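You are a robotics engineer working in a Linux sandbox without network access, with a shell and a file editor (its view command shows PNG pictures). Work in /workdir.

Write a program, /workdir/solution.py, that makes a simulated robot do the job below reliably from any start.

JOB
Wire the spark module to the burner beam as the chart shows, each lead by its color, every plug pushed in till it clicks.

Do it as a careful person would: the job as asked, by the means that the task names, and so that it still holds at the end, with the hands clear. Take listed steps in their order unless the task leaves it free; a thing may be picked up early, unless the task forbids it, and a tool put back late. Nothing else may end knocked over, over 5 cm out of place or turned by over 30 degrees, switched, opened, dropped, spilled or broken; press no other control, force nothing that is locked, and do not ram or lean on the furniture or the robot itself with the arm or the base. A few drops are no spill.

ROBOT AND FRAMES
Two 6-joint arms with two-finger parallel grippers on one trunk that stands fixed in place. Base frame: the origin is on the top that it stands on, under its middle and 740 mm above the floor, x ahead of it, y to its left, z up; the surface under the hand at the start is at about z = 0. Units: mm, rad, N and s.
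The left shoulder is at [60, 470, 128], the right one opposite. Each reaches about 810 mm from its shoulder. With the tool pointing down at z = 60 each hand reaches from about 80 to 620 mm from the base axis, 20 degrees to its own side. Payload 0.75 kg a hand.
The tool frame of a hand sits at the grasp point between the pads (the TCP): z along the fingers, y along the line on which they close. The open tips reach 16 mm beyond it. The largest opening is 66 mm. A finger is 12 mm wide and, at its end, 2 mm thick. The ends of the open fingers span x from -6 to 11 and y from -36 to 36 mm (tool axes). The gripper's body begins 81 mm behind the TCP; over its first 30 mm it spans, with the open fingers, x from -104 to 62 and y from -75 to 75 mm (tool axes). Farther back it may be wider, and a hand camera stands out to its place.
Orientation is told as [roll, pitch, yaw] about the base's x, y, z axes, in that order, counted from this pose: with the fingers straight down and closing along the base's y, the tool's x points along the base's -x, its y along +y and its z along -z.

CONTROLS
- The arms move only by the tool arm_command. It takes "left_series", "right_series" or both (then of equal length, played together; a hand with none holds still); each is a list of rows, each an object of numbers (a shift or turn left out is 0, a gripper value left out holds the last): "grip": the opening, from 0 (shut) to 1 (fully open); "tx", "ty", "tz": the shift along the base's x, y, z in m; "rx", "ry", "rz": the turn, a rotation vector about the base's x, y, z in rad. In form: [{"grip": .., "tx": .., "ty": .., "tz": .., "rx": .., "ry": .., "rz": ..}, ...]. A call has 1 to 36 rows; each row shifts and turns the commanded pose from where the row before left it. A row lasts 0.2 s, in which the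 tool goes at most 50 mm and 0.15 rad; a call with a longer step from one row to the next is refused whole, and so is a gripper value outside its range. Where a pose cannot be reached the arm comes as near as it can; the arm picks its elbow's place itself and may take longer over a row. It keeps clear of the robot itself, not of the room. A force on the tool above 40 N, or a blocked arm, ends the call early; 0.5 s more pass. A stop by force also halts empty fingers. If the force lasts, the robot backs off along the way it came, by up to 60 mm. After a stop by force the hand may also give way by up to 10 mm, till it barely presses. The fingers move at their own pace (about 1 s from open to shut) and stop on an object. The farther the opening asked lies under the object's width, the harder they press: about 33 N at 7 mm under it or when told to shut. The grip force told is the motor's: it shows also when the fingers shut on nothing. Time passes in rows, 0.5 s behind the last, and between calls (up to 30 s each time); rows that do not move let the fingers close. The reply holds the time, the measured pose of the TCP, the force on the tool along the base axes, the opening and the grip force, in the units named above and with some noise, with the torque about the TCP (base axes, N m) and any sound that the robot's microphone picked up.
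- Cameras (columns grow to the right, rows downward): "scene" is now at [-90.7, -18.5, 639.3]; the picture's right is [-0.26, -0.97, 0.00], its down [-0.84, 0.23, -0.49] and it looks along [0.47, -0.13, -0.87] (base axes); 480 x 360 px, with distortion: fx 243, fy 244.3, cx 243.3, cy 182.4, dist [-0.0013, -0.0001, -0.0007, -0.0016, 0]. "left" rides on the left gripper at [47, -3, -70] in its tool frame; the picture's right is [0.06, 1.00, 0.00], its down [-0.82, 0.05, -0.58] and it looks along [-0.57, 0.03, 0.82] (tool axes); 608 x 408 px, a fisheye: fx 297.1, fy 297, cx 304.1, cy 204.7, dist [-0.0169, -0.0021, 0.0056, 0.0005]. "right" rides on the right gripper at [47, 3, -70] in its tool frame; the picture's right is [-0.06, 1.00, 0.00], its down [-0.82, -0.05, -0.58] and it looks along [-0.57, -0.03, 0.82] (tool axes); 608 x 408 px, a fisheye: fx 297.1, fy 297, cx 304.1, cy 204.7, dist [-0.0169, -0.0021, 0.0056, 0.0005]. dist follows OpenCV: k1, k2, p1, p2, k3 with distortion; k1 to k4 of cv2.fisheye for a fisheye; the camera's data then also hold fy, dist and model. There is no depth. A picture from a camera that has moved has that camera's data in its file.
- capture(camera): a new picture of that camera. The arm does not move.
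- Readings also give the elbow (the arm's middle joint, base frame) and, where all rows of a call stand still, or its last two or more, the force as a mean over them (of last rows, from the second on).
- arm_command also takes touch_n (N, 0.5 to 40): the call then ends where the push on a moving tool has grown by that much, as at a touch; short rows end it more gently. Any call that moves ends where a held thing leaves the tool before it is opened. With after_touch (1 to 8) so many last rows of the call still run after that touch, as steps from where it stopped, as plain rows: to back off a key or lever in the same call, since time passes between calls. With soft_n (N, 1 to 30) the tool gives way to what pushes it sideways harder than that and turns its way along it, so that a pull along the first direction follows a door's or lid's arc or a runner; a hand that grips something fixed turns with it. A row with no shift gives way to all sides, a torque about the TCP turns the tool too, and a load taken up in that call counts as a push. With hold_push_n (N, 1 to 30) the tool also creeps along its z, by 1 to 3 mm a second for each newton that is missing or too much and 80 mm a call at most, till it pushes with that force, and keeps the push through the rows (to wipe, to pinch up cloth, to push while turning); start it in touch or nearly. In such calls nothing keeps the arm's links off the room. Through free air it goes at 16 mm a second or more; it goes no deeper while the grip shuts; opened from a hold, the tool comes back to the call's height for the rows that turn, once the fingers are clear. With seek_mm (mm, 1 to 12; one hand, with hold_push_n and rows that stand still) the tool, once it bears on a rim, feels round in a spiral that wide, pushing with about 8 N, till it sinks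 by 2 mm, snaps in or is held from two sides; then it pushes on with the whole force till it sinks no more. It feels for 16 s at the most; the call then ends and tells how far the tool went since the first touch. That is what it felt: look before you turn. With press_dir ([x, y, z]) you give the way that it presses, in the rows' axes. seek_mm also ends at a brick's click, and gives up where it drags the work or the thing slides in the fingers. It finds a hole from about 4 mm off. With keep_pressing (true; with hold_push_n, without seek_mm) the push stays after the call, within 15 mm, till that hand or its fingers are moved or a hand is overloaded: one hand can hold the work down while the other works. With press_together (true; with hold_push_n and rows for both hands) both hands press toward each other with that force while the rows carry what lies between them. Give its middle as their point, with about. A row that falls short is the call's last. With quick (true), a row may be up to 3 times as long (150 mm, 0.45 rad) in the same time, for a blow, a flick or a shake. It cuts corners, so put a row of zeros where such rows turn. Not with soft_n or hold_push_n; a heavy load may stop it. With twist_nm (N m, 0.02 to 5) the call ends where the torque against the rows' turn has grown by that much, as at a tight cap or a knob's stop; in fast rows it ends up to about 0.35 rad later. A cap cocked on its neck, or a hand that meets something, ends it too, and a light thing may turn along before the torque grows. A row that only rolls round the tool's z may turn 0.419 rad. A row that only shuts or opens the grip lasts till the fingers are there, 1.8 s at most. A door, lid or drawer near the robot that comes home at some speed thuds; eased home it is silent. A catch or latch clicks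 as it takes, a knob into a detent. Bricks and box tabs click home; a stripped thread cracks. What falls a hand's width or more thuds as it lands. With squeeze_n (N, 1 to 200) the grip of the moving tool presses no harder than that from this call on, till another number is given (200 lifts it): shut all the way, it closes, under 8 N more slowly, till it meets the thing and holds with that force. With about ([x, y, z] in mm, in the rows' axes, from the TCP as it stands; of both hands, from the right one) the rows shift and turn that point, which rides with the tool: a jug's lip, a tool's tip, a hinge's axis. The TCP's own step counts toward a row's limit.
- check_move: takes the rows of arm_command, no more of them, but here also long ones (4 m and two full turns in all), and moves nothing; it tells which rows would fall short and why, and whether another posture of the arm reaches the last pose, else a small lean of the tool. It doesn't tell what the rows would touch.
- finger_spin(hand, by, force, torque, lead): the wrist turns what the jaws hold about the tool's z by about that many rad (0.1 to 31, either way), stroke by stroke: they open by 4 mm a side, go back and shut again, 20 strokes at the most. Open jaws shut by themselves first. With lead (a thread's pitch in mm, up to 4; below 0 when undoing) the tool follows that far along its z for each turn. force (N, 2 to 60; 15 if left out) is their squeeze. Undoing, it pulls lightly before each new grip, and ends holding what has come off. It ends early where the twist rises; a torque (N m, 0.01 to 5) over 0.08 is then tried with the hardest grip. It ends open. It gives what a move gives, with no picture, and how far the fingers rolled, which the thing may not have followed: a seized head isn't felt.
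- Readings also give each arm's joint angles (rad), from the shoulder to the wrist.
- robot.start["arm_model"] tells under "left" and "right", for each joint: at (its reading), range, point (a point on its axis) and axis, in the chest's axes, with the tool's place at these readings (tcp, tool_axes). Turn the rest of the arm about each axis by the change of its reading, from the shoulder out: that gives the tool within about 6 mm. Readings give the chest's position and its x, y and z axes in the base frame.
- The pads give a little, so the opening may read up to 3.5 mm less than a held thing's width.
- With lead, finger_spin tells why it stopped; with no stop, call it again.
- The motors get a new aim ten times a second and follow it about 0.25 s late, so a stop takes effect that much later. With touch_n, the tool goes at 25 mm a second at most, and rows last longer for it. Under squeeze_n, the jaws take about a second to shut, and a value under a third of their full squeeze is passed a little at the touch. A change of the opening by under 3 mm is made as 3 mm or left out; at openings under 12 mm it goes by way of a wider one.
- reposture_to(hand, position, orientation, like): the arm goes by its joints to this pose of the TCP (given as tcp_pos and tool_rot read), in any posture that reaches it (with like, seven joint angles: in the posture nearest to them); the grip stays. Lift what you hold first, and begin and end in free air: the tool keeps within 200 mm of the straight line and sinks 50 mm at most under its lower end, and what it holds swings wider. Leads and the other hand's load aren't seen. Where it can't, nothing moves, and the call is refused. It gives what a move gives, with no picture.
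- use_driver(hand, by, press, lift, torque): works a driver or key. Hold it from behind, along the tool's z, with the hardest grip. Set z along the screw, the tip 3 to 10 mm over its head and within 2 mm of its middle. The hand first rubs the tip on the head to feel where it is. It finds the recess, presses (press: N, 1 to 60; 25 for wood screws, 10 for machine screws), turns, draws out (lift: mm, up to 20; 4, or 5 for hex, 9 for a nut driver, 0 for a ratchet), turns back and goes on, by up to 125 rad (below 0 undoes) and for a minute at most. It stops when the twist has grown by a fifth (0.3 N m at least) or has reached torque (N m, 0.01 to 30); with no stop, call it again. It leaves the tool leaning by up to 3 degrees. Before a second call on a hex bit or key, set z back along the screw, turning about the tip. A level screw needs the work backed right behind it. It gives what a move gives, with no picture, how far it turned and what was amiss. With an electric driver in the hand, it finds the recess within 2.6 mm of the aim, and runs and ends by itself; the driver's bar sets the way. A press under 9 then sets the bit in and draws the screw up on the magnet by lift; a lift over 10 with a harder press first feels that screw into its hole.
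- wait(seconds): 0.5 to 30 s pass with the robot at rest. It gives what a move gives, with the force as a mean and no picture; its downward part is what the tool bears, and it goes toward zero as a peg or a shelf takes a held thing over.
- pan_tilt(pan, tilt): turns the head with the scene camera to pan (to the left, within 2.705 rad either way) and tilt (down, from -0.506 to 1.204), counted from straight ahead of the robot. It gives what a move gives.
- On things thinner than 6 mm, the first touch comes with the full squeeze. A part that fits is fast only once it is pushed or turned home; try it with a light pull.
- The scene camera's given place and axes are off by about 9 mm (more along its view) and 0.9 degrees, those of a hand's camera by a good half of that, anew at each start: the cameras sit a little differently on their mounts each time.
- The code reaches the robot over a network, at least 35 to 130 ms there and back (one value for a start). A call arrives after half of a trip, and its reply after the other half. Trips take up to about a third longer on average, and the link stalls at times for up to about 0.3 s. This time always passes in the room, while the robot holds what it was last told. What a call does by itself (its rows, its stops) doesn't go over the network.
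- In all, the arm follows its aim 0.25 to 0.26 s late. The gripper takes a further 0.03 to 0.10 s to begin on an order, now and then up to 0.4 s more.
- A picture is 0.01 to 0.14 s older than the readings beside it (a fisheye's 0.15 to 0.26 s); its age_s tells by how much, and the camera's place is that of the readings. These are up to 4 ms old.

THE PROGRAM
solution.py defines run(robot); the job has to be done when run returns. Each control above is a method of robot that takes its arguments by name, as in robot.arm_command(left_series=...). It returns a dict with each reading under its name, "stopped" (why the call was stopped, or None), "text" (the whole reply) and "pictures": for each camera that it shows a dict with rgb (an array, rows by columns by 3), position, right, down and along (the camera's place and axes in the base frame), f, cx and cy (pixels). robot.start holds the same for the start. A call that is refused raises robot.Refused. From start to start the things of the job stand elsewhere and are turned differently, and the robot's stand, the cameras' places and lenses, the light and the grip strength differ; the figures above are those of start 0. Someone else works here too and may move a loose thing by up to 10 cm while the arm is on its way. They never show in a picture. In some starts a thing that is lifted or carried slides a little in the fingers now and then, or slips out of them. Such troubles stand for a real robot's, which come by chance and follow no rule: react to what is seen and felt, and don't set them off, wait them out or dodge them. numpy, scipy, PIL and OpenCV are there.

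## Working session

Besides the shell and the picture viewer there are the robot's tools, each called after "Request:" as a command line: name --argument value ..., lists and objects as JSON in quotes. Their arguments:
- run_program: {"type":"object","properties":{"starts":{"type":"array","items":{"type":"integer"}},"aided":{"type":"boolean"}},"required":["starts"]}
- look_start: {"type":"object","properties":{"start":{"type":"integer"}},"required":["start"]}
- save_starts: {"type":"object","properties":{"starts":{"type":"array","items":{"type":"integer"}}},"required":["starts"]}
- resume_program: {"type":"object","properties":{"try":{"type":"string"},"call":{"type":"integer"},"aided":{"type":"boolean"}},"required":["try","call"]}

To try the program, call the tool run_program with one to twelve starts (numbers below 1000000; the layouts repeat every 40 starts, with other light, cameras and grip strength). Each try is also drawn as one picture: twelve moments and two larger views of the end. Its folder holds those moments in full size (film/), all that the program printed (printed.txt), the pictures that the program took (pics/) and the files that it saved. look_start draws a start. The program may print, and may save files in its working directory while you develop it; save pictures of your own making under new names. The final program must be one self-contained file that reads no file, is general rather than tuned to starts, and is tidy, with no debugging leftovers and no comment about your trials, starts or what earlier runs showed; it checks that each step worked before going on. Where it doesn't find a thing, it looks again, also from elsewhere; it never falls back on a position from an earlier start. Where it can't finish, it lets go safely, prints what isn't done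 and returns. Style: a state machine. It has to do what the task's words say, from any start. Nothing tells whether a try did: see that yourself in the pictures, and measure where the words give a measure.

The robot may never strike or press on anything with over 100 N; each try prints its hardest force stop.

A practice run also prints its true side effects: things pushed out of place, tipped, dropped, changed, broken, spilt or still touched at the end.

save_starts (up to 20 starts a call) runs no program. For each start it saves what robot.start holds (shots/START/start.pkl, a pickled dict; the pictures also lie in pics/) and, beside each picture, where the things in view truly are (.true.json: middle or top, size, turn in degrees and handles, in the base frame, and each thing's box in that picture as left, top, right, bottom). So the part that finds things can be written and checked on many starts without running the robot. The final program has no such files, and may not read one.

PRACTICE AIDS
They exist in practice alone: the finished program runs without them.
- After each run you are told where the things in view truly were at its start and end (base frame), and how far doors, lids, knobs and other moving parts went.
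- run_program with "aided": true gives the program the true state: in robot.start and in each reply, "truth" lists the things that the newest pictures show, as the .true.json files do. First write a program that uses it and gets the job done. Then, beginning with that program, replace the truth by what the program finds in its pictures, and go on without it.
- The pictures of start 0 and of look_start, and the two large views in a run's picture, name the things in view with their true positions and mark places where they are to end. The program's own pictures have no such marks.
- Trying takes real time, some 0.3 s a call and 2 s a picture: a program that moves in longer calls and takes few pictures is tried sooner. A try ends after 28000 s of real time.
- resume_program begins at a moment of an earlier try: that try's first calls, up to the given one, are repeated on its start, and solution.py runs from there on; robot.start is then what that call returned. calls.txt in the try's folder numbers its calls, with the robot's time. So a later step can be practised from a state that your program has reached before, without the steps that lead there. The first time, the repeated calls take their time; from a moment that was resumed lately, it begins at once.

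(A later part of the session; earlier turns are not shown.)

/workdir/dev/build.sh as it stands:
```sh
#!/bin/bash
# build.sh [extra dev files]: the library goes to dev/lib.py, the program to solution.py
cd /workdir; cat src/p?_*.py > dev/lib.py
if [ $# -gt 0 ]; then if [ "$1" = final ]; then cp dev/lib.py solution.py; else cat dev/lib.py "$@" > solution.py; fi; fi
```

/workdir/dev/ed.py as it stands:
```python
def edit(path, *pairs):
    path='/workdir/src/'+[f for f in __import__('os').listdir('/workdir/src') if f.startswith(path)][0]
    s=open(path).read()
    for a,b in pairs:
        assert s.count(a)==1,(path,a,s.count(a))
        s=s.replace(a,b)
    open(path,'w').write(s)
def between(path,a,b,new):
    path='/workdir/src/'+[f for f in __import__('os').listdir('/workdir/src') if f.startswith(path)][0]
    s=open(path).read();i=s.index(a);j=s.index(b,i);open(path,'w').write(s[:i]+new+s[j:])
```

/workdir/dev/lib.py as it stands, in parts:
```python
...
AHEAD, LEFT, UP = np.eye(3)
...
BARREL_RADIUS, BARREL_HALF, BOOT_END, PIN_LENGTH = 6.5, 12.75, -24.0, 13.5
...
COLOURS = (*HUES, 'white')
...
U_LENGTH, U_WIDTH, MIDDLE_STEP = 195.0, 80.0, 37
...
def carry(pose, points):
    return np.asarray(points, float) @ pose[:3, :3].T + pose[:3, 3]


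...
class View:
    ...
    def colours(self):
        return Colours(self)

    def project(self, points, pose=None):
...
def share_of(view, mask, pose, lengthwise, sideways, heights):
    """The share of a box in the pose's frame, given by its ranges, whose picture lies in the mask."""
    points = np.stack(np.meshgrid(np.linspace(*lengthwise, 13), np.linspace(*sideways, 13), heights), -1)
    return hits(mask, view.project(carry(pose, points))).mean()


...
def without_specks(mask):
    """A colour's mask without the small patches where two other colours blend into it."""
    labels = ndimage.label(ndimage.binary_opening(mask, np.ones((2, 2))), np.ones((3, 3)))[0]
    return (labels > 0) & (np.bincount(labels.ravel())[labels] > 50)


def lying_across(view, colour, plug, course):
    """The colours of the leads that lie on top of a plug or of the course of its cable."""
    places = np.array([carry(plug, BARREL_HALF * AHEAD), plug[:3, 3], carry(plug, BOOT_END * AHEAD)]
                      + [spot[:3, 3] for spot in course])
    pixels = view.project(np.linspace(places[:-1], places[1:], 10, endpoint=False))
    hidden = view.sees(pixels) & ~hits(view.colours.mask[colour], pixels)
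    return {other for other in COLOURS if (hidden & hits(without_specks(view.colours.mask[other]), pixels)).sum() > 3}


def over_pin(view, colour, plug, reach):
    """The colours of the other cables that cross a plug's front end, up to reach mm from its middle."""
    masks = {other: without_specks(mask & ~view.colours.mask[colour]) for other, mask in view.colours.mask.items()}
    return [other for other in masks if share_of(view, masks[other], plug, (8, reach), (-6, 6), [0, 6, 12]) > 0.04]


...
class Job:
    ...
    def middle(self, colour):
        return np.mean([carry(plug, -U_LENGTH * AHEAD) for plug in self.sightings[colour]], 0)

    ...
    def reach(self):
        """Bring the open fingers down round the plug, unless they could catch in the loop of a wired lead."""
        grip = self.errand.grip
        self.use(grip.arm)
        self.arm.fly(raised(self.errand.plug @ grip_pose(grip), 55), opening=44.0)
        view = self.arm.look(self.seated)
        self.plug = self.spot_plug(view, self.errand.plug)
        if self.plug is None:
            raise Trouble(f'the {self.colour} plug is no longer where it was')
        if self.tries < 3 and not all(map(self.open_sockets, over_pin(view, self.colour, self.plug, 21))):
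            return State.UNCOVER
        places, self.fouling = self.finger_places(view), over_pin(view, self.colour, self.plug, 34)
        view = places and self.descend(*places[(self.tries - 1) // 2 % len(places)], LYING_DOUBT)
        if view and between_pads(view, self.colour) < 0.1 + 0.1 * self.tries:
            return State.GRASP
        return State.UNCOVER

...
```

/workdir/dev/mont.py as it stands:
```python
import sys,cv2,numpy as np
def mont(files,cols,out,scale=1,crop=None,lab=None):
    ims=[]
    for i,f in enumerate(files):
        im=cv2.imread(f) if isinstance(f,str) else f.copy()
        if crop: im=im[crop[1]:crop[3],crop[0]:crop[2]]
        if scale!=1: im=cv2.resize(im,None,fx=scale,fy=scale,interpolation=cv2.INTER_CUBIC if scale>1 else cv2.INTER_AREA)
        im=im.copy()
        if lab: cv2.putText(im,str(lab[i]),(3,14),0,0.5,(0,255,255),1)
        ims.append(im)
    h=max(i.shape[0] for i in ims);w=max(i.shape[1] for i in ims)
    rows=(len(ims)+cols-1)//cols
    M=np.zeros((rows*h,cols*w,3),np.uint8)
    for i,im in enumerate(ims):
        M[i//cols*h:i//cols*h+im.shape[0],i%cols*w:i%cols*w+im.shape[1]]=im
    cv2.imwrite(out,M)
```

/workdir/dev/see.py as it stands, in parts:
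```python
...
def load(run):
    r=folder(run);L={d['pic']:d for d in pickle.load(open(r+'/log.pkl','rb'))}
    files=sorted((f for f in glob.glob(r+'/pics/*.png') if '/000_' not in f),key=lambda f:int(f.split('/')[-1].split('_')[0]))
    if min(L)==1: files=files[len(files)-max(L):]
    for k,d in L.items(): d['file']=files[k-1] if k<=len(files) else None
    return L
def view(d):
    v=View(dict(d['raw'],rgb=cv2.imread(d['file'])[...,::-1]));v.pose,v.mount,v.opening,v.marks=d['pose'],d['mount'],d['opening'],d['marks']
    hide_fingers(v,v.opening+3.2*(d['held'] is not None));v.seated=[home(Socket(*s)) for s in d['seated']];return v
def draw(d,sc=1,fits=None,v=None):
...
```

View /workdir/v/a.png

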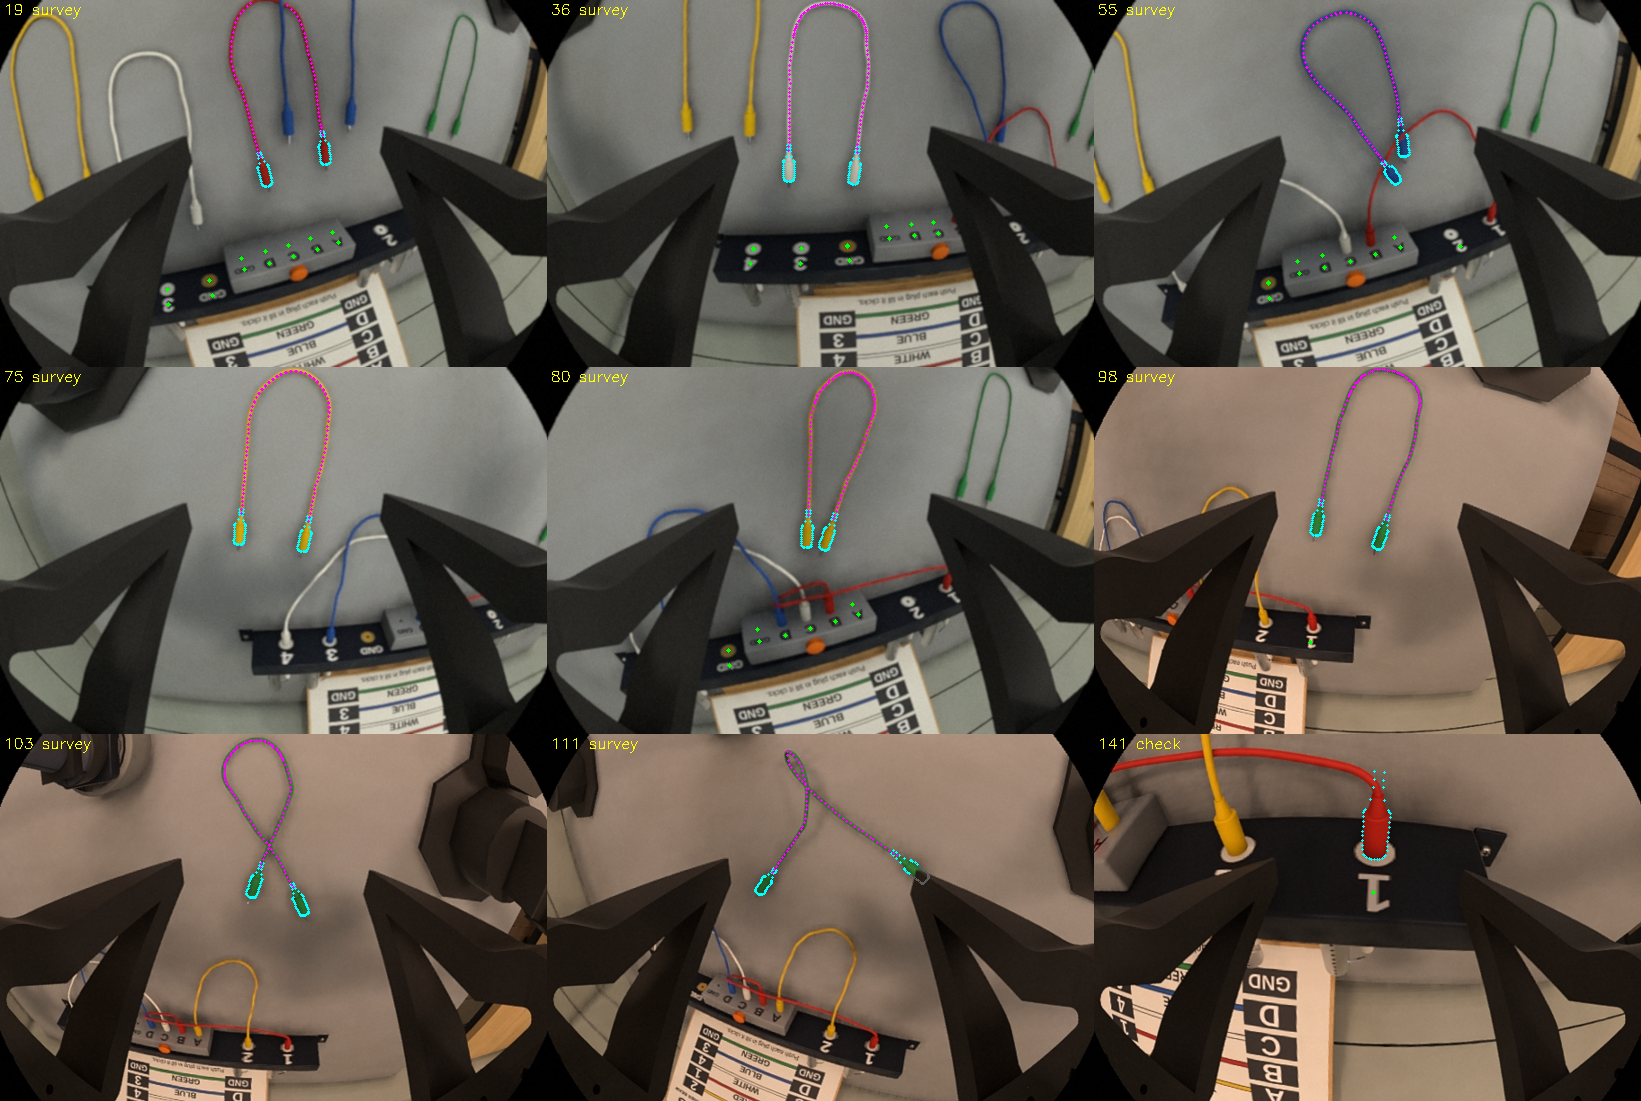

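View /workdir/runs/040_start5045/film.png

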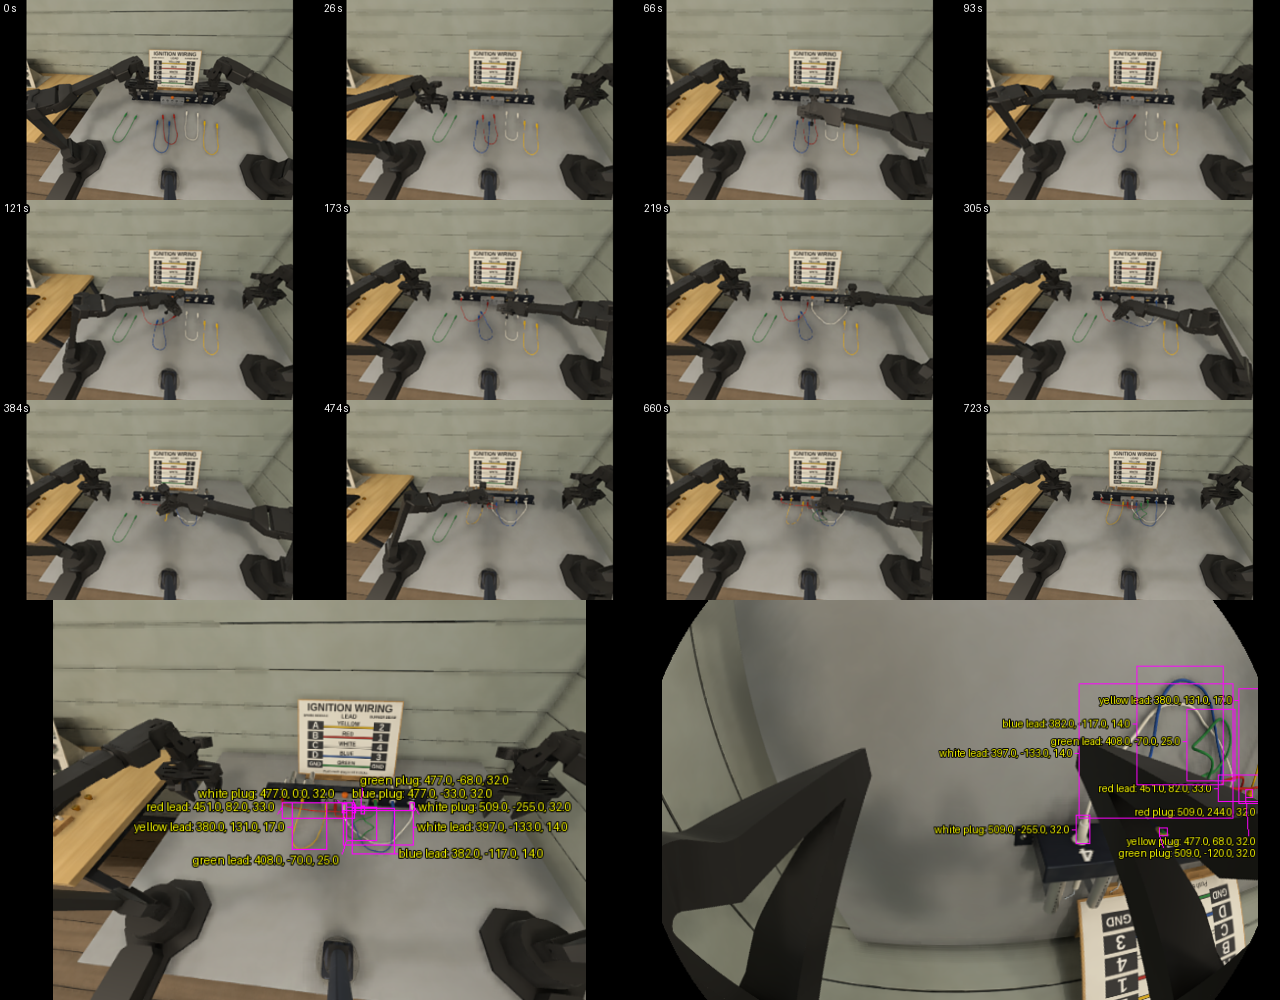

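```bash
cd /workdir/dev; python see.py 40_4081 18,20,37,42,48,65,70,89,106,120,150,160 4 0.7; cp ../v/a.png ../v/b.png;  python see.py 40_5044 19,21,23,41,71,76,98,103,125,130,148,153 4 0.7
```

```text
(no output)
```

View /workdir/v/b.png

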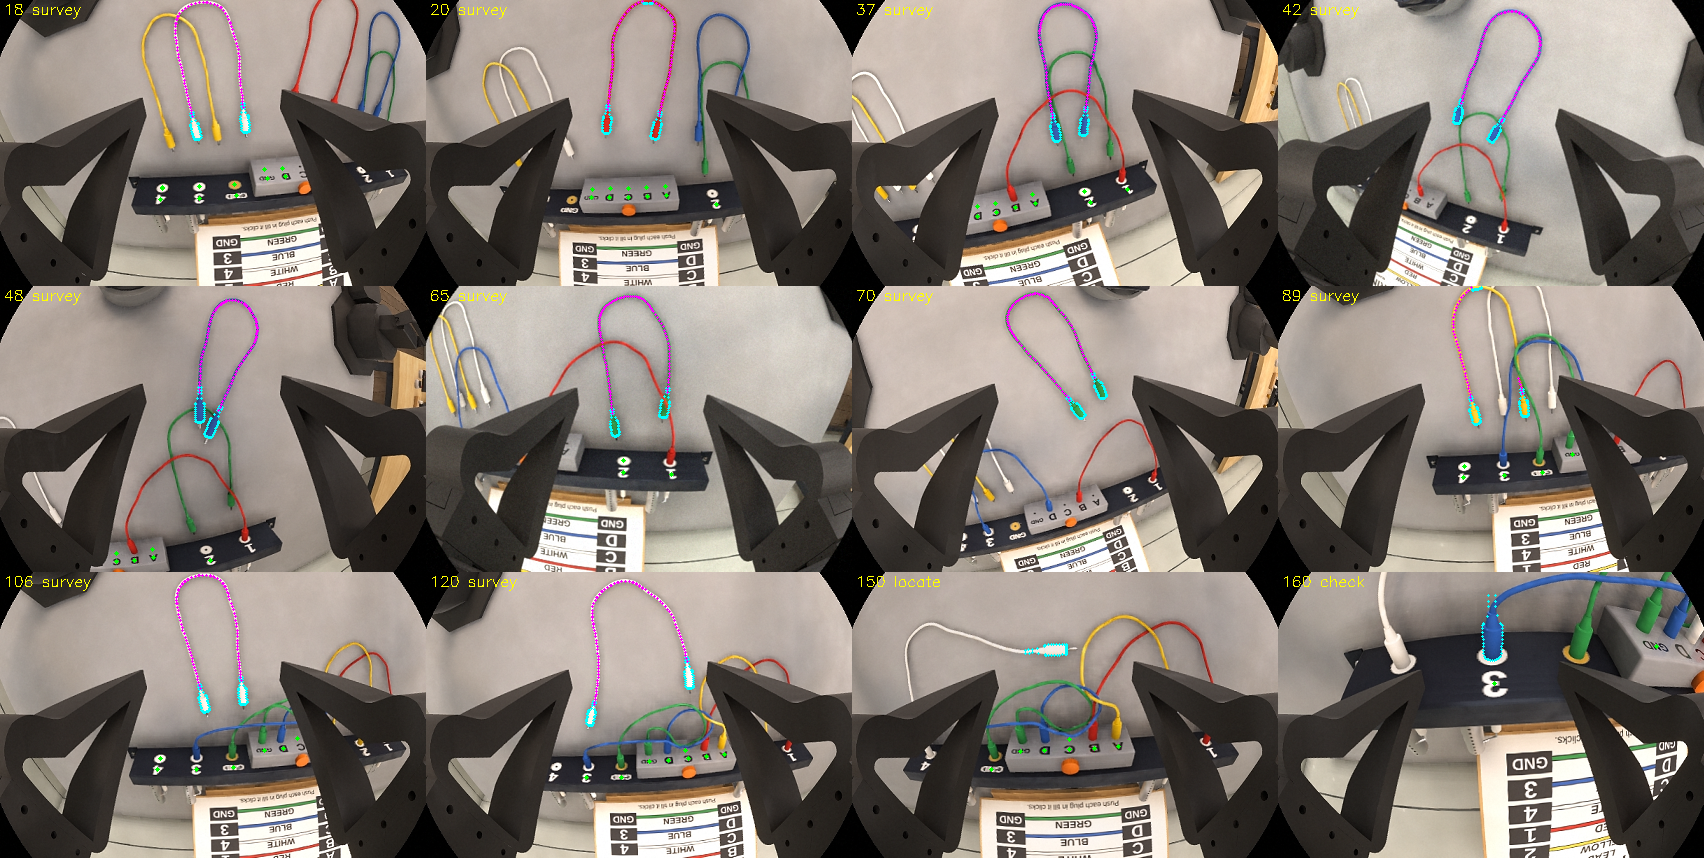

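View /workdir/v/a.png

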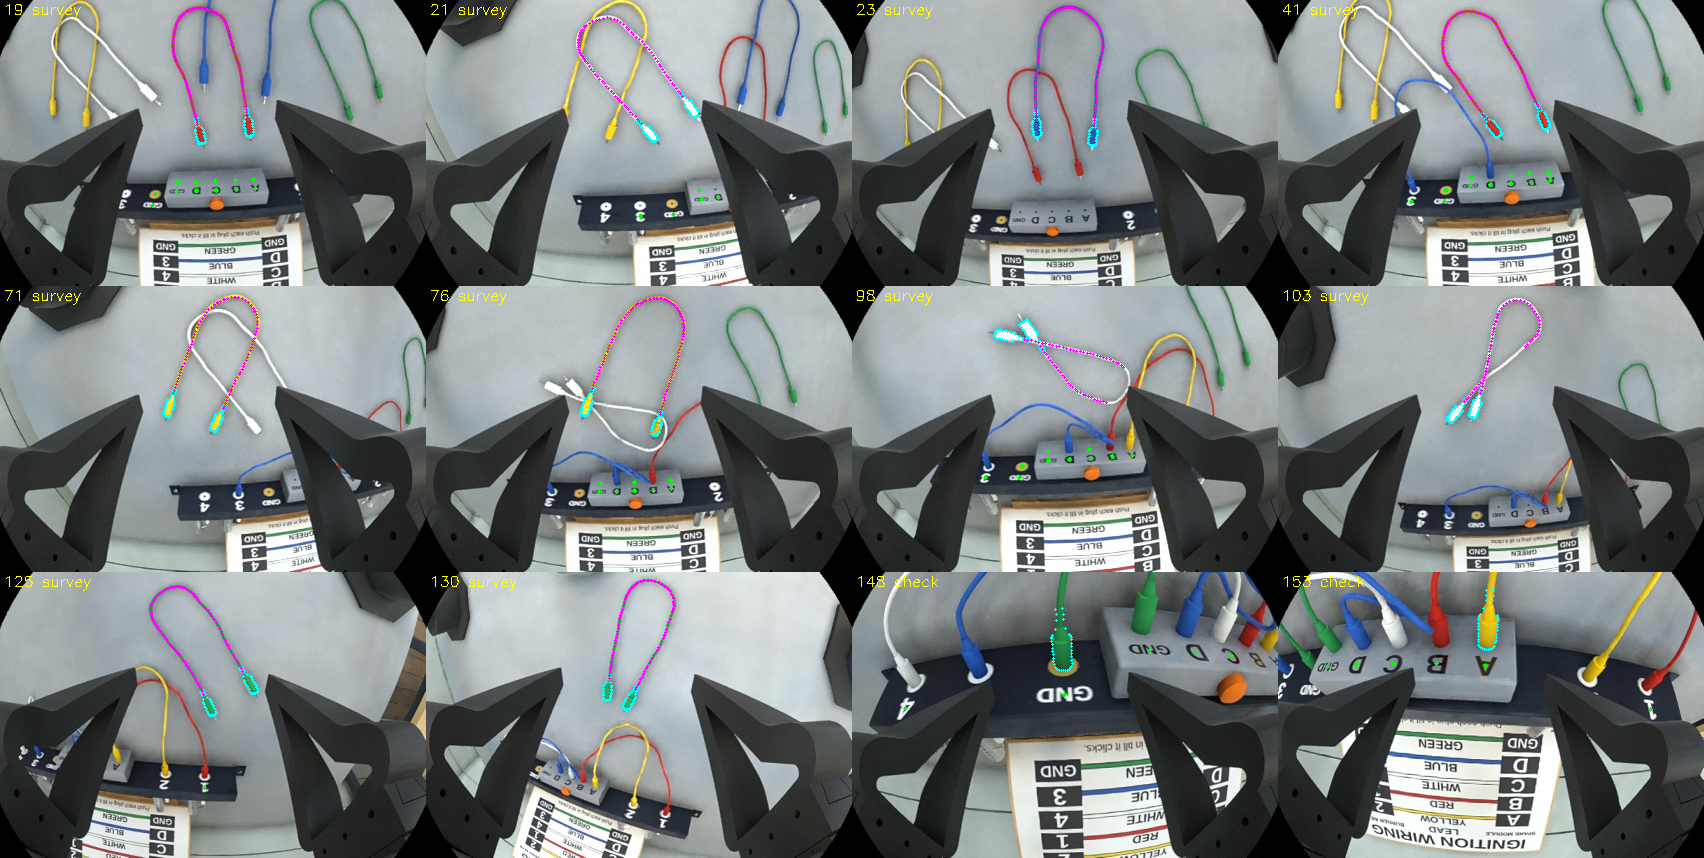

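```bash
cd /workdir/dev; python see.py 40_4081 89 1 2.6 180,0,480,260; cp ../v/a.png ../v/b.png;  python see.py 40_5044 41-52 4 0.7; grep -n "pic4[1-9] \|pic5[0-9] \|^[A-Z]" /workdir/runs/040_start5044/trace.txt | sed -n '/pic41/,/pic59/p' | cut -c1-150
```

```text
184:   #107 pic41 r marks 13 jump [ 0.   0.2 -0.4] cpu 1.3
189:PLAN red #107 sim 181 real 405
191:REACH red #107 sim 181 real 406
194:   #110 pic42 l marks 7 jump [-0.5 -1.1  0.5] cpu 1.0
197:   #112 pic43 l marks 2 jump [-0.1  0.  -0.1] cpu 0.4
200:   #114 pic44 l marks 2 jump [-0.1 -0.1  0.2] cpu 0.4
202:GRASP red #114 sim 195 real 433
204:DRAW_OUT red #115 sim 198 real 435
205:ALIGN red #115 sim 198 real 435
207:   #117 pic45 l marks 4 jump [ 1.1 -0.1 -0.5] cpu 0.6
210:   #119 pic46 l marks 2 jump [ 0.5  0.1 -0.2] cpu 0.5
213:   #121 pic47 l marks 2 jump [-0.3  0.1 -0.1] cpu 0.5
215:PUSH red #121 sim 206 real 459
220:   #126 pic48 l marks 3 jump [-0.2  0.2  0.2] cpu 0.6
225:RELEASE red #128 sim 217 real 477
229:CHECK red #131 sim 221 real 482
231:   #133 pic49 l marks 3 jump [-0.6  0.2  0.3] cpu 0.7
234:CHOOSE red #133 sim 223 real 485
235:LOCATE red #133 sim 223 real 485
238:   #136 pic50 r marks 10 jump [-0.4 -0.1 -0.1] cpu 1.2
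240:PLAN red #136 sim 229 real 495
242:REACH red #136 sim 229 real 495
244:   #138 pic51 r marks 9 jump [-0.1  0.3  0.3] cpu 1.4
247:   #140 pic52 r marks 5 jump [ 0.   0.1 -0. ] cpu 0.6
250:   #142 pic53 r marks 2 jump [0.2 0.1 0. ] cpu 0.6
252:GRASP red #142 sim 240 real 513
254:DRAW_OUT red #143 sim 243 real 516
255:ALIGN red #143 sim 243 real 516
257:   #145 pic54 r marks 1 jump [-0.  -0.  -0.1] cpu 0.3
260:   #147 pic55 r marks 2 jump [-0.1 -0.1 -0.2] cpu 0.4
263:   #149 pic56 r marks 1 jump [-0.  -0.1  0.3] cpu 0.5
265:PUSH red #149 sim 251 real 541
271:   #155 pic57 r marks 1 jump [-0.1 -0.  -0.2] cpu 0.4
274:   #157 pic58 r marks 1 jump [ 0.  -0.   0.2] cpu 0.4
278:   #159 pic59 r marks 1 jump [ 0.  -0.   0.1] cpu 0.4
```

View /workdir/v/b.png

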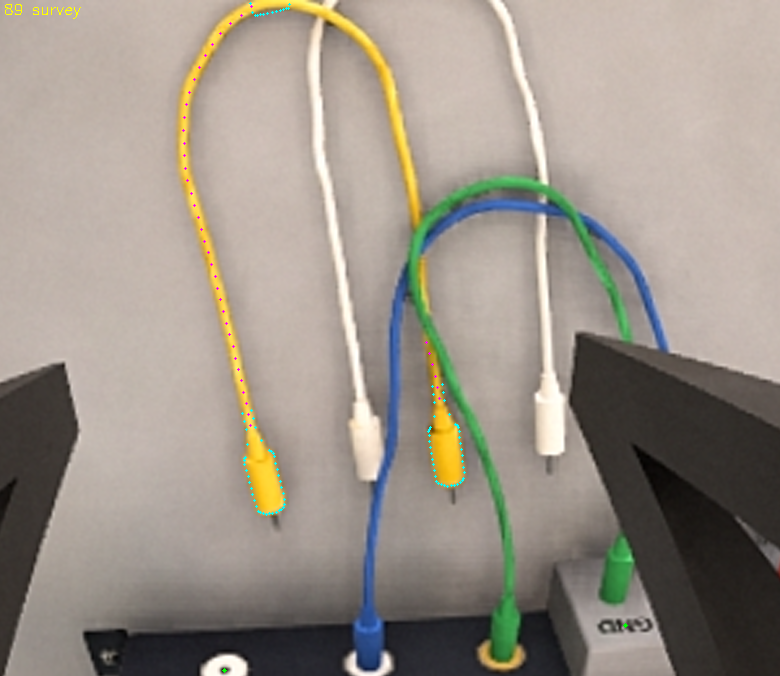

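View /workdir/v/a.png

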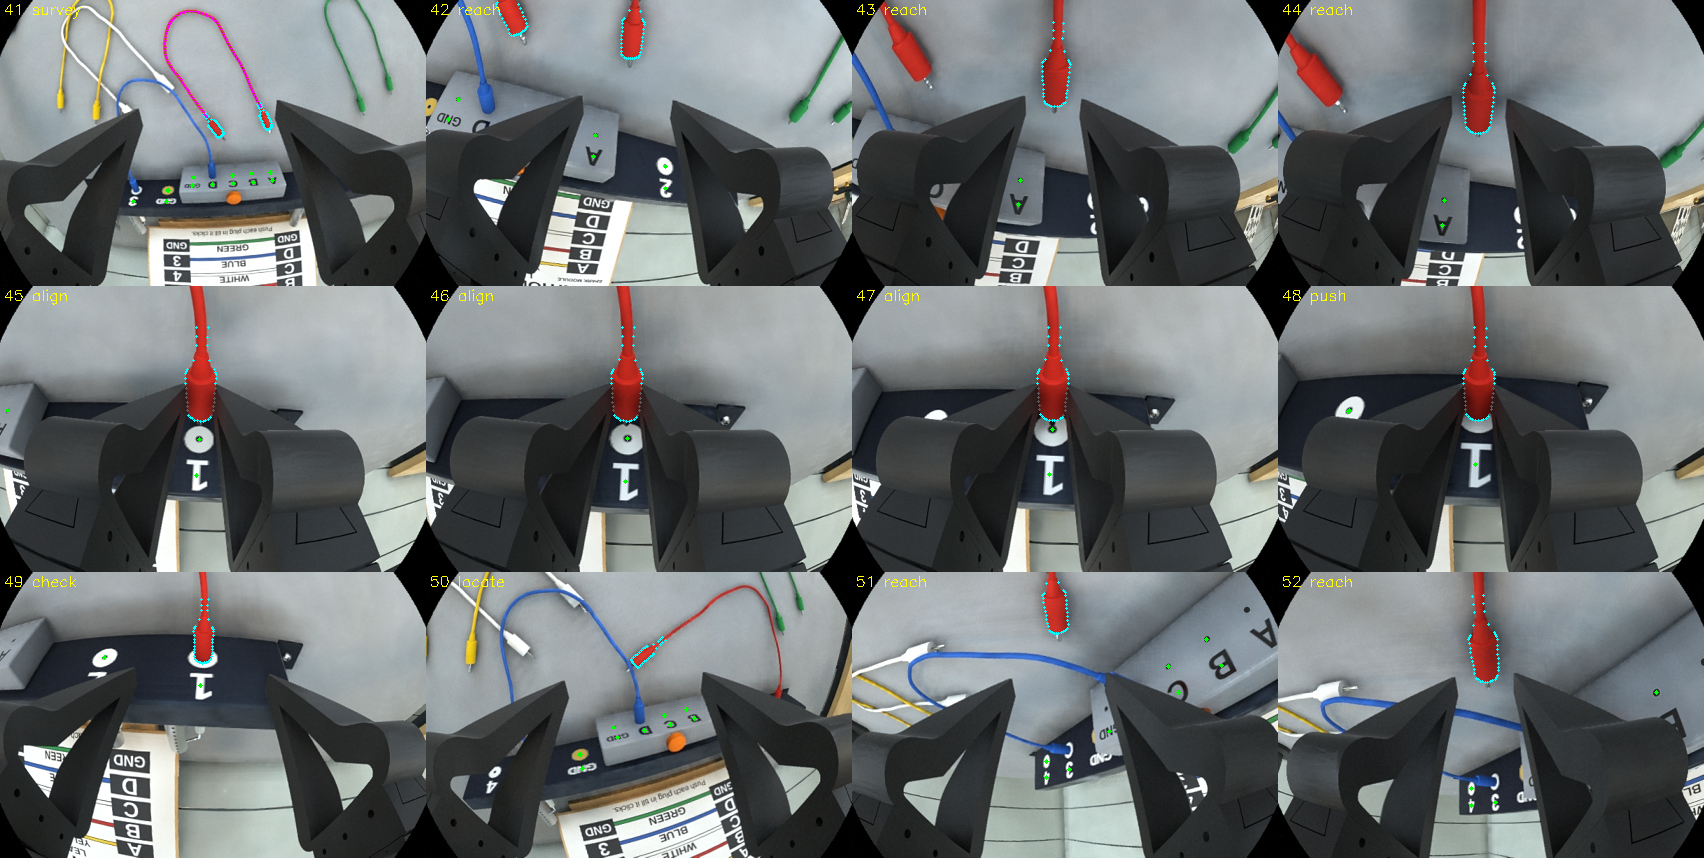

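```bash
cd /workdir/dev; python see.py 40_5044 53,54,55,57,59,61 3 0.75; cp ../v/a.png ../v/b.png; python see.py 40_5045 55-66 4 0.7; cat > q2.py <<'E'
from see import *
for r,k in (('40_5044',51),('40_5045',56),('40_5045',66),('40_5045',65)):
    L=load(r);d=L[k];v=view(d)
    if d['state']!='reach': print(r,k,d['state']);continue
    c=d['colour'];plug=[f[2] for f in d['fits'] if f[2] is not None][0]
    for o in COLOURS:
        if o!=c:
            m=without_specks(v.colours.mask[o]&~v.colours.mask[c])
            s=[share_of(v,m,plug,(8,34),(-6,6),[h]) for h in (0,6,12,18,24,30,36)]
            if max(s)>0: print(r,k,c,o,np.round(s,2).tolist())
E
python q2.py
```

```text
40_5044 51 red blue [0.0, 0.0, 0.07, 0.27, 0.26, 0.23, 0.09]
40_5045 65 locate
```

View /workdir/v/b.png

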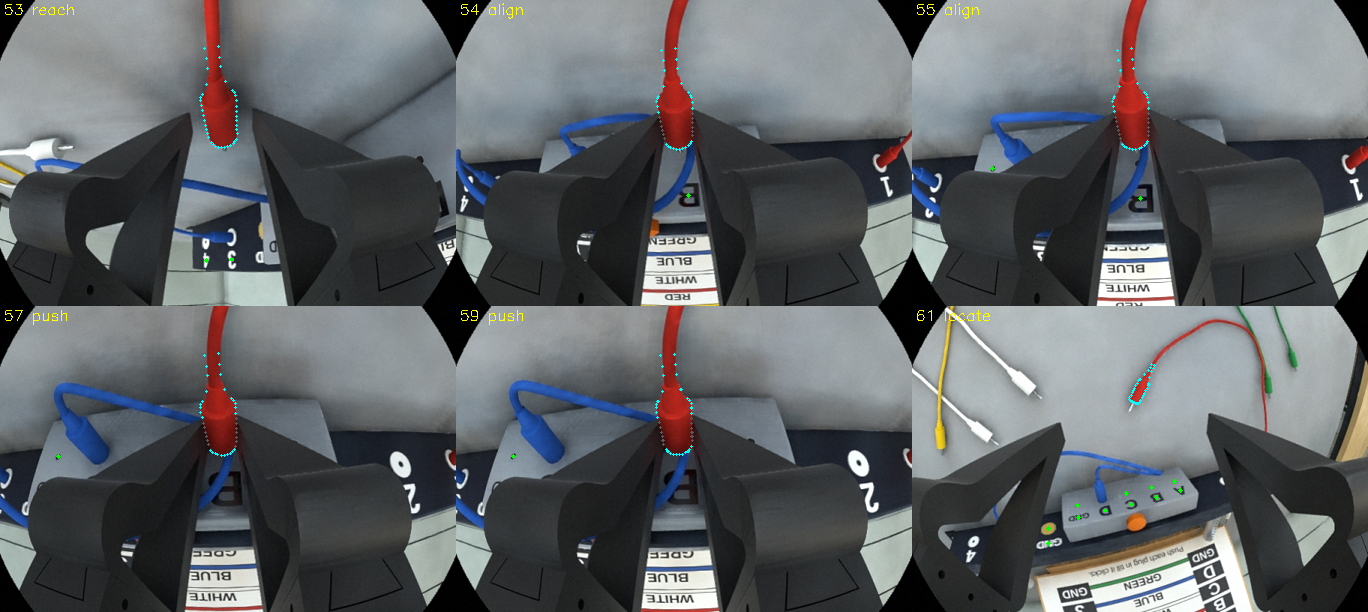

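View /workdir/v/a.png

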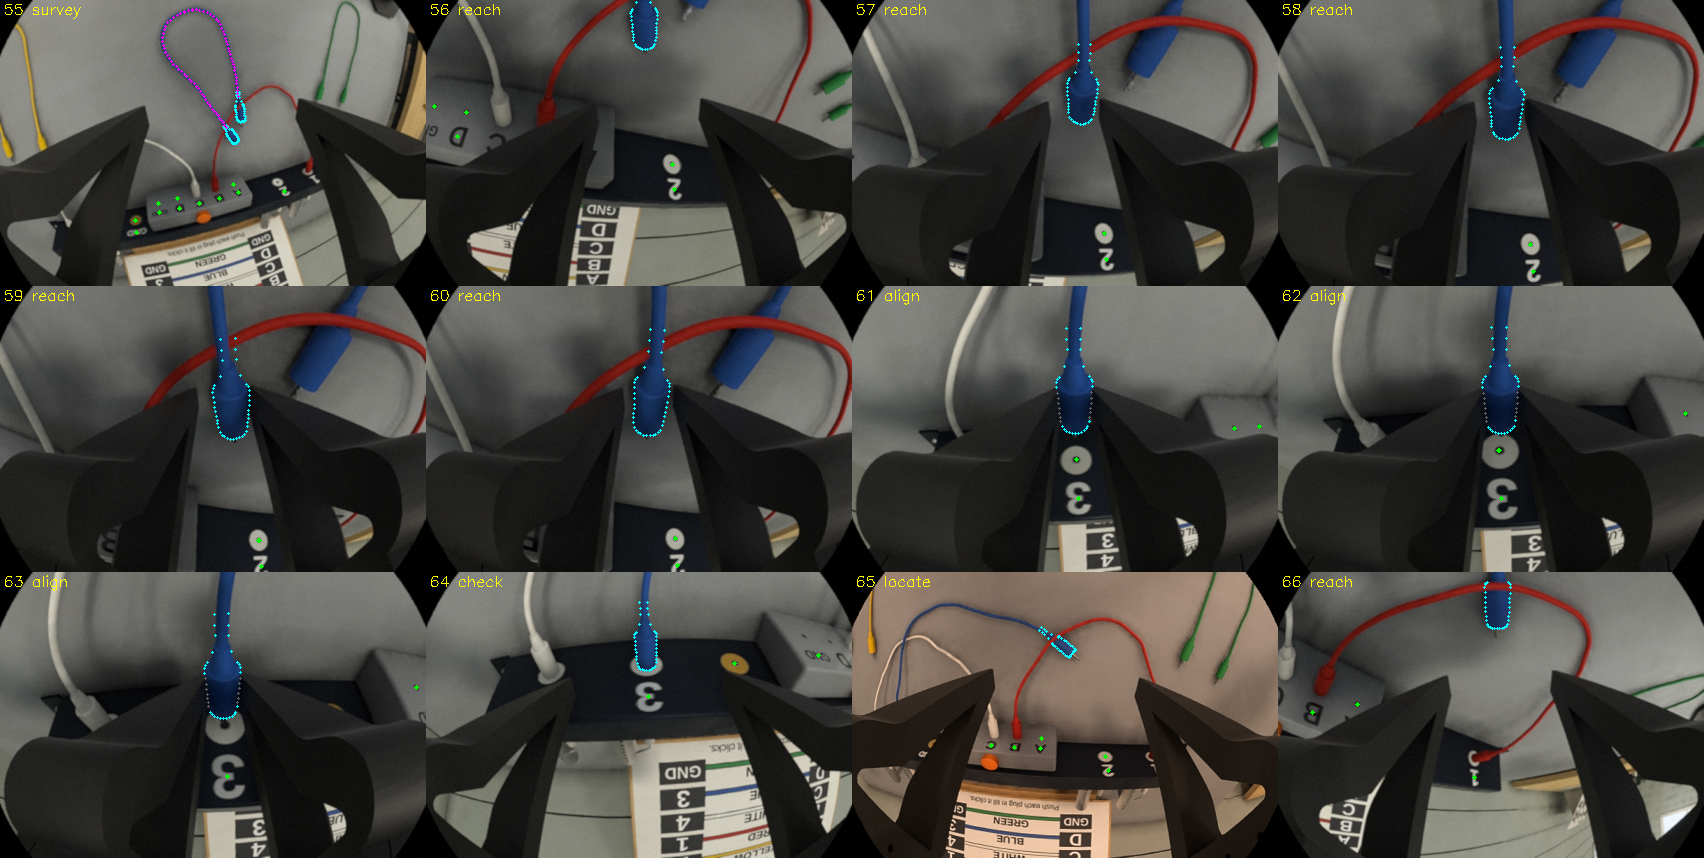

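```bash
cd /workdir/dev; cp -r ../src src_040; cp lib.py lib040.py; cat > /tmp/e.py <<'E'
from ed import *
edit('p3',('''    """The colours of the leads that lie on top of a plug or of the course of its cable."""
    places = np.array([carry(plug, BARREL_HALF * AHEAD), plug[:3, 3], carry(plug, BOOT_END * AHEAD)]
                      + [spot[:3, 3] for spot in course])
''','''    """The colours of the leads that lie on top of a plug, of its cable's course or of where that breaks off."""
    places = [*carry(plug, np.linspace(BARREL_HALF, BOOT_END, 8)[:, None] * AHEAD), *(spot[:3, 3] for spot in course)]
    if len(course) < MIDDLE_STEP:
        places += [places[-1] + steps * (places[-1] - places[-2]) for steps in (1, 2)]
'''),
('''def over_pin(view, colour, plug, reach):
    """The colours of the other cables that cross a plug's front end, up to reach mm from its middle."""
    masks = {other: without_specks(mask & ~view.colours.mask[colour]) for other, mask in view.colours.mask.items()}
    return [other for other in masks if share_of(view, masks[other], plug, (8, reach), (-6, 6), [0, 6, 12]) > 0.04]
''','''def over_pin(view, colour, plug, reach, height):
    """The colours of the other cables that cross a plug's front end, up to so far ahead of and above its middle."""
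    masks = {other: without_specks(mask & ~view.colours.mask[colour]) for other, mask in view.colours.mask.items()}
    return [other for other, mask in masks.items()
            if share_of(view, mask, plug, (8, reach), (-6, 6), np.arange(0, height + 1, 6)) > 0.04]
'''))
edit('p5',('over_pin(view, self.colour, self.plug, 21)','over_pin(view, self.colour, self.plug, 21, 12)'),
('over_pin(view, self.colour, self.plug, 34)','over_pin(view, self.colour, self.plug, 34, 30)'))
E
PYTHONPATH=. python /tmp/e.py; ./build.sh; cat debug.py | head -80; ls ../runs | cut -c1-3 | uniq -c | tail -20; nproc
```

```text
# ================================================================ development wrapper
import pickle as _pk, time as _tm, traceback as _tb
np.set_printoptions(precision=1, suppress=True, linewidth=220)
_LOG = []; _SNAP = {}; _G = {'n': 0, 'pic': 0, 'truth': None, 'job': None, 't0': _tm.time(), 'sim': 0}
_OUT = open('trace.txt', 'w')
def _p(*a):
    print(*a, file=_OUT, flush=True)
class _Robot:
    def __init__(s, r): s.r = r; s.start = r.start; s.Refused = r.Refused
    def __getattr__(s, k):
        f = getattr(s.r, k)
        def g(**kw):
            rep = f(**kw); _G['n'] += 1; _G['rep'] = rep
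            _G['sim'] = rep.get('time_s', _G['sim'])
            if rep.get('pictures'):
                _G['pic'] += 1; _G['truth'] = rep.get('truth')
                _G['raw'] = {c: {a: b for a, b in p.items() if a != 'rgb'} for c, p in rep['pictures'].items()}
            if rep.get('heard'): _p('     HEARD', rep['heard'])
            if rep.get('stopped'): _p('     STOPPED', rep['stopped'])
            return rep
        return g
def _pose(T): return f"{T[:3,3]} y{np.degrees(yaw_of(T)):.1f} r{np.degrees(np.arcsin(T[2,0])):.1f}"
def _truth(colour):
    return ' '.join(f"T{t['centre']} y{t['yaw']+90:.0f} r{t['tilt']-90:.0f}" for t in (_G['truth'] or []) if t['name'] == colour + ' plug')
def _wrap(owner, name, after):
    f = getattr(owner, name) if not isinstance(owner, dict) else owner[name]
    def g(*a, **k):
        r = f(*a, **k); after(r, *a, **k); return r
    if isinstance(owner, dict): owner[name] = g
    else: setattr(owner, name, g)
def _moved(r, arm, *goals, **k):
    s, w = difference(goals[-1], arm.pose)
    _p(f"   #{_G['n']} {arm.side[0]} mv {goals[-1][:3,3]} err {s} rot {np.degrees(w)} F {arm.force} w {arm.opening} {k.get('push') or ''} st {arm.strain(arm.angles):.2f}")
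_MOV = []
_move0 = Arm.move
def _move(arm, *goals, **k):
    d = dict(side=arm.side, start=arm.angles, way0=arm.lag.way.copy(), aim0=arm.aim, path=arm.route(goals, k.get('pace', 42.0)), k=k, state=_G.get('state'), work=arm.locator.parts()[1], w=arm.opening)
    _move0(arm, *goals, **k)
    d.update(n=_G['n'], end=arm.angles, way=arm.lag.way.copy(), aim=arm.aim, force=arm.force, torque=_G['rep'][arm.side + '_wrist_torque']); _MOV.append(d); _moved(None, arm, *goals, **k)
Arm.move = _move
_wrap(Arm, 'grip', lambda r, arm, o: _p(f"   #{_G['n']} grip {o} -> {arm.opening}"))
_look0 = Arm.look
def _look(arm, seated=(), held=None):
    b = arm.pose; t = _tm.process_time(); pre = (arm.locator.state.copy(), arm.locator.cover.copy()); v = _look0(arm, seated, held)
    _p(f"   #{_G['n']} pic{_G['pic']} {arm.side[0]} marks {len(v.marks)} jump {difference(b, arm.pose)[0]} cpu {_tm.process_time()-t:.1f}")
    _LOG.append(dict(n=_G['n'], pic=_G['pic'], side=arm.side, raw=_G['raw'][arm.side], pose=v.pose, mount=v.mount, opening=v.opening, marks=v.marks, seated=[tuple(s) for s in seated],
                     held=held, truth=_G['truth'], angles=arm.angles, pre=pre, work=arm.locator.parts()[1], fits=[], state=_G.get('state'), colour=_G['job'].colour))
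    return v
Arm.look = _look
def _refit(r, view, colour, expected, *a):
    _LOG[-1]['fits'].append((colour, expected, r, a))
    _p('     refit', colour, 'NONE' if r is None else _pose(r) + f" d {(inv(expected) @ r)[:3,3]}", _truth(colour))
_wrap(globals(), 'refit_plug', _refit)
_wrap(globals(), 'refit_held', lambda r, v, c, e: _LOG[-1]['fits'].append((c, e, r, 'held')))
def _found(r, view, colour):
    for q, T in r: _LOG[-1]['fits'].append((colour, None, T, q))
    if _G.get('state') != 'calibrate': _p('     found', colour, [f"{q:.2f} " + _pose(T) for q, T in r], _truth(colour))
_wrap(globals(), 'find_plugs', _found)
_wrap(globals(), 'fit_mount', lambda r, *a: _p('     mount', r[0][:3, 3], '%.2f' % r[1]))
_wrap(globals(), 'read_chart', lambda r, v: _p('     chart', r and {c: (a.label, b.label) for c, (a, b) in r.items()}))
_wrap(Job, 'check_hold', lambda r, j: _p('     pin', j.pin_offset() if j.errand.socket else '', 'held', j.held[:3, 3], 'vs first', *[x * k for x, k in zip(difference(j.first_hold, j.held), (1, 57.3))]))
_wrap(Job, 'protrusion', lambda r, j, s, c: _p('     gap', c, s[:2], '%.1f' % r))
_wrap(globals(), 'lying_across', lambda r, v, c, p, course: (_p('     across', c, r, 'steps', len(course)), _LOG[-1].setdefault('courses', []).append(course)))
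_wrap(globals(), 'refit_cable', lambda r, v, c, s: _p('     cable', c, 'NONE' if r is None else _pose(r) + f" d {(inv(s) @ r)[:3,3]}"))
def _state(name):
    f = getattr(Job, name)
    def g(job):
        _G['state'] = name
        _p(f"{name.upper()} {job.colour} #{_G['n']} sim {_G['sim']:.0f} real {_tm.time()-_G['t0']:.0f}")
        if name in ('choose', 'uncover', 'inspect'):
            _SNAP[_G['n'], name] = _pk.dumps(dict(n=_G['n'], arms=[{k: v for k, v in vars(a).items() if k not in ('robot', 'locator', 'chain', 'lag')} | {'lagv': {k: v for k, v in vars(a.lag).items() if k != 'chain'}} | {'loc': {k: v for k, v in vars(a.locator).items() if k != 'chain'}} for a in job.arms],
                          arm=job.arm.side, chart={c: [tuple(s) for s in p] for c, p in job.chart.items()}, seated=[tuple(s) for s in job.seated], sightings=job.sightings, under=job.under, colour=job.colour, plug=job.plug, state=name))
        try: r = f(job)
        except Trouble as e: _p('  TROUBLE', e); raise
        if name == 'plan' and r == State.REACH:
            e = job.errand; _p('   errand', e.grip.arm.side, e.grip.pitch, e.grip.flipped, _pose(e.plug), '->', e.socket and e.socket[:2], _pose(e.target), 'roll %.2f' % e.target[2, 1])
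        if name == 'survey' and r == State.SHIFT:
            h = job.haul; g = h.pinch.grip; _p('   errand haul', job.colour, g.arm.side, g.pitch, g.flipped, h.pinch.step, _pose(h.pinch.spot), '->', _pose(h.target))
     12 016
      1 017
      1 018
     12 019
      2 020
     12 021
     12 022
     12 023
     10 024
     12 025
     10 026
     12 027
      8 028
     12 029
      1 031
     10 032
     10 033
     10 034
     12 035
     10 040
2
```

```bash
cd /workdir/dev; cat > q3.py <<'E'
from see import *
import lib040,os
out=[];n=0
for f in sorted(glob.glob('/workdir/runs/03[2345]_*')+glob.glob('/workdir/runs/040_*')):
    if not os.path.exists(f+'/log.pkl'): continue
    r=os.path.basename(f).replace('start','').lstrip('0');L=load(r)
    for k,d in L.items():
        if d['state']=='survey' and d.get('courses'):
            v=view(d);c=d['colour'];n+=1
            plugs=[x[2] for x in d['fits'] if x[2] is not None]
            old,new=set(),set()
            for course in d['courses']:
                if not course or not plugs: continue
                p=min(plugs,key=lambda p:np.linalg.norm(carry(p,-29*AHEAD)-course[0][:3,3]))
                old|=lib040.lying_across(v,c,p,course);new|=lying_across(v,c,p,course)
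            if old!=new:
                print(r,k,c,old,new,flush=True)
                mid=v.project(np.mean([p[:3,3] for p in plugs],0)-60*AHEAD).astype(int)
                im=draw(d,1.5,fits=[],v=v);x=int(np.clip(mid[0]*1.5-170,0,912-340));y=int(np.clip(mid[1]*1.5-170,0,612-340))
                out.append((im[y:y+340,x:x+340],f'{r} {k} {c} {"".join(o[0] for o in new-old)}'))
print(n)
mont([o[0] for o in out],5,'/workdir/v/a.png',lab=[o[1] for o in out])
E
time python q3.py
```

```text
32_1013 59 blue set() {'red'}
32_4007 35 red {'blue'} {'blue', 'white'}
32_4010 106 yellow set() {'blue'}
32_4027 75 red set() {'white'}
33_34 67 red set() {'white'}
33_4042 40 green set() {'red'}
33_4044 89 white set() {'blue'}
34_34 75 red set() {'white'}
34_4114 75 red set() {'white'}
34_4133 54 blue set() {'red'}
34_4141 99 white set() {'blue'}
35_4154 78 red set() {'white'}
35_4161 82 yellow set() {'green'}
35_4164 21 white set() {'yellow'}
35_4180 69 white set() {'blue'}
35_4202 43 blue set() {'red'}
35_4202 66 green set() {'red'}
40_5013 38 blue set() {'red'}
40_5020 68 white set() {'blue'}
40_5045 55 blue set() {'red'}
565
real	2m49.609s
user	2m45.042s
sys	0m5.062s
```

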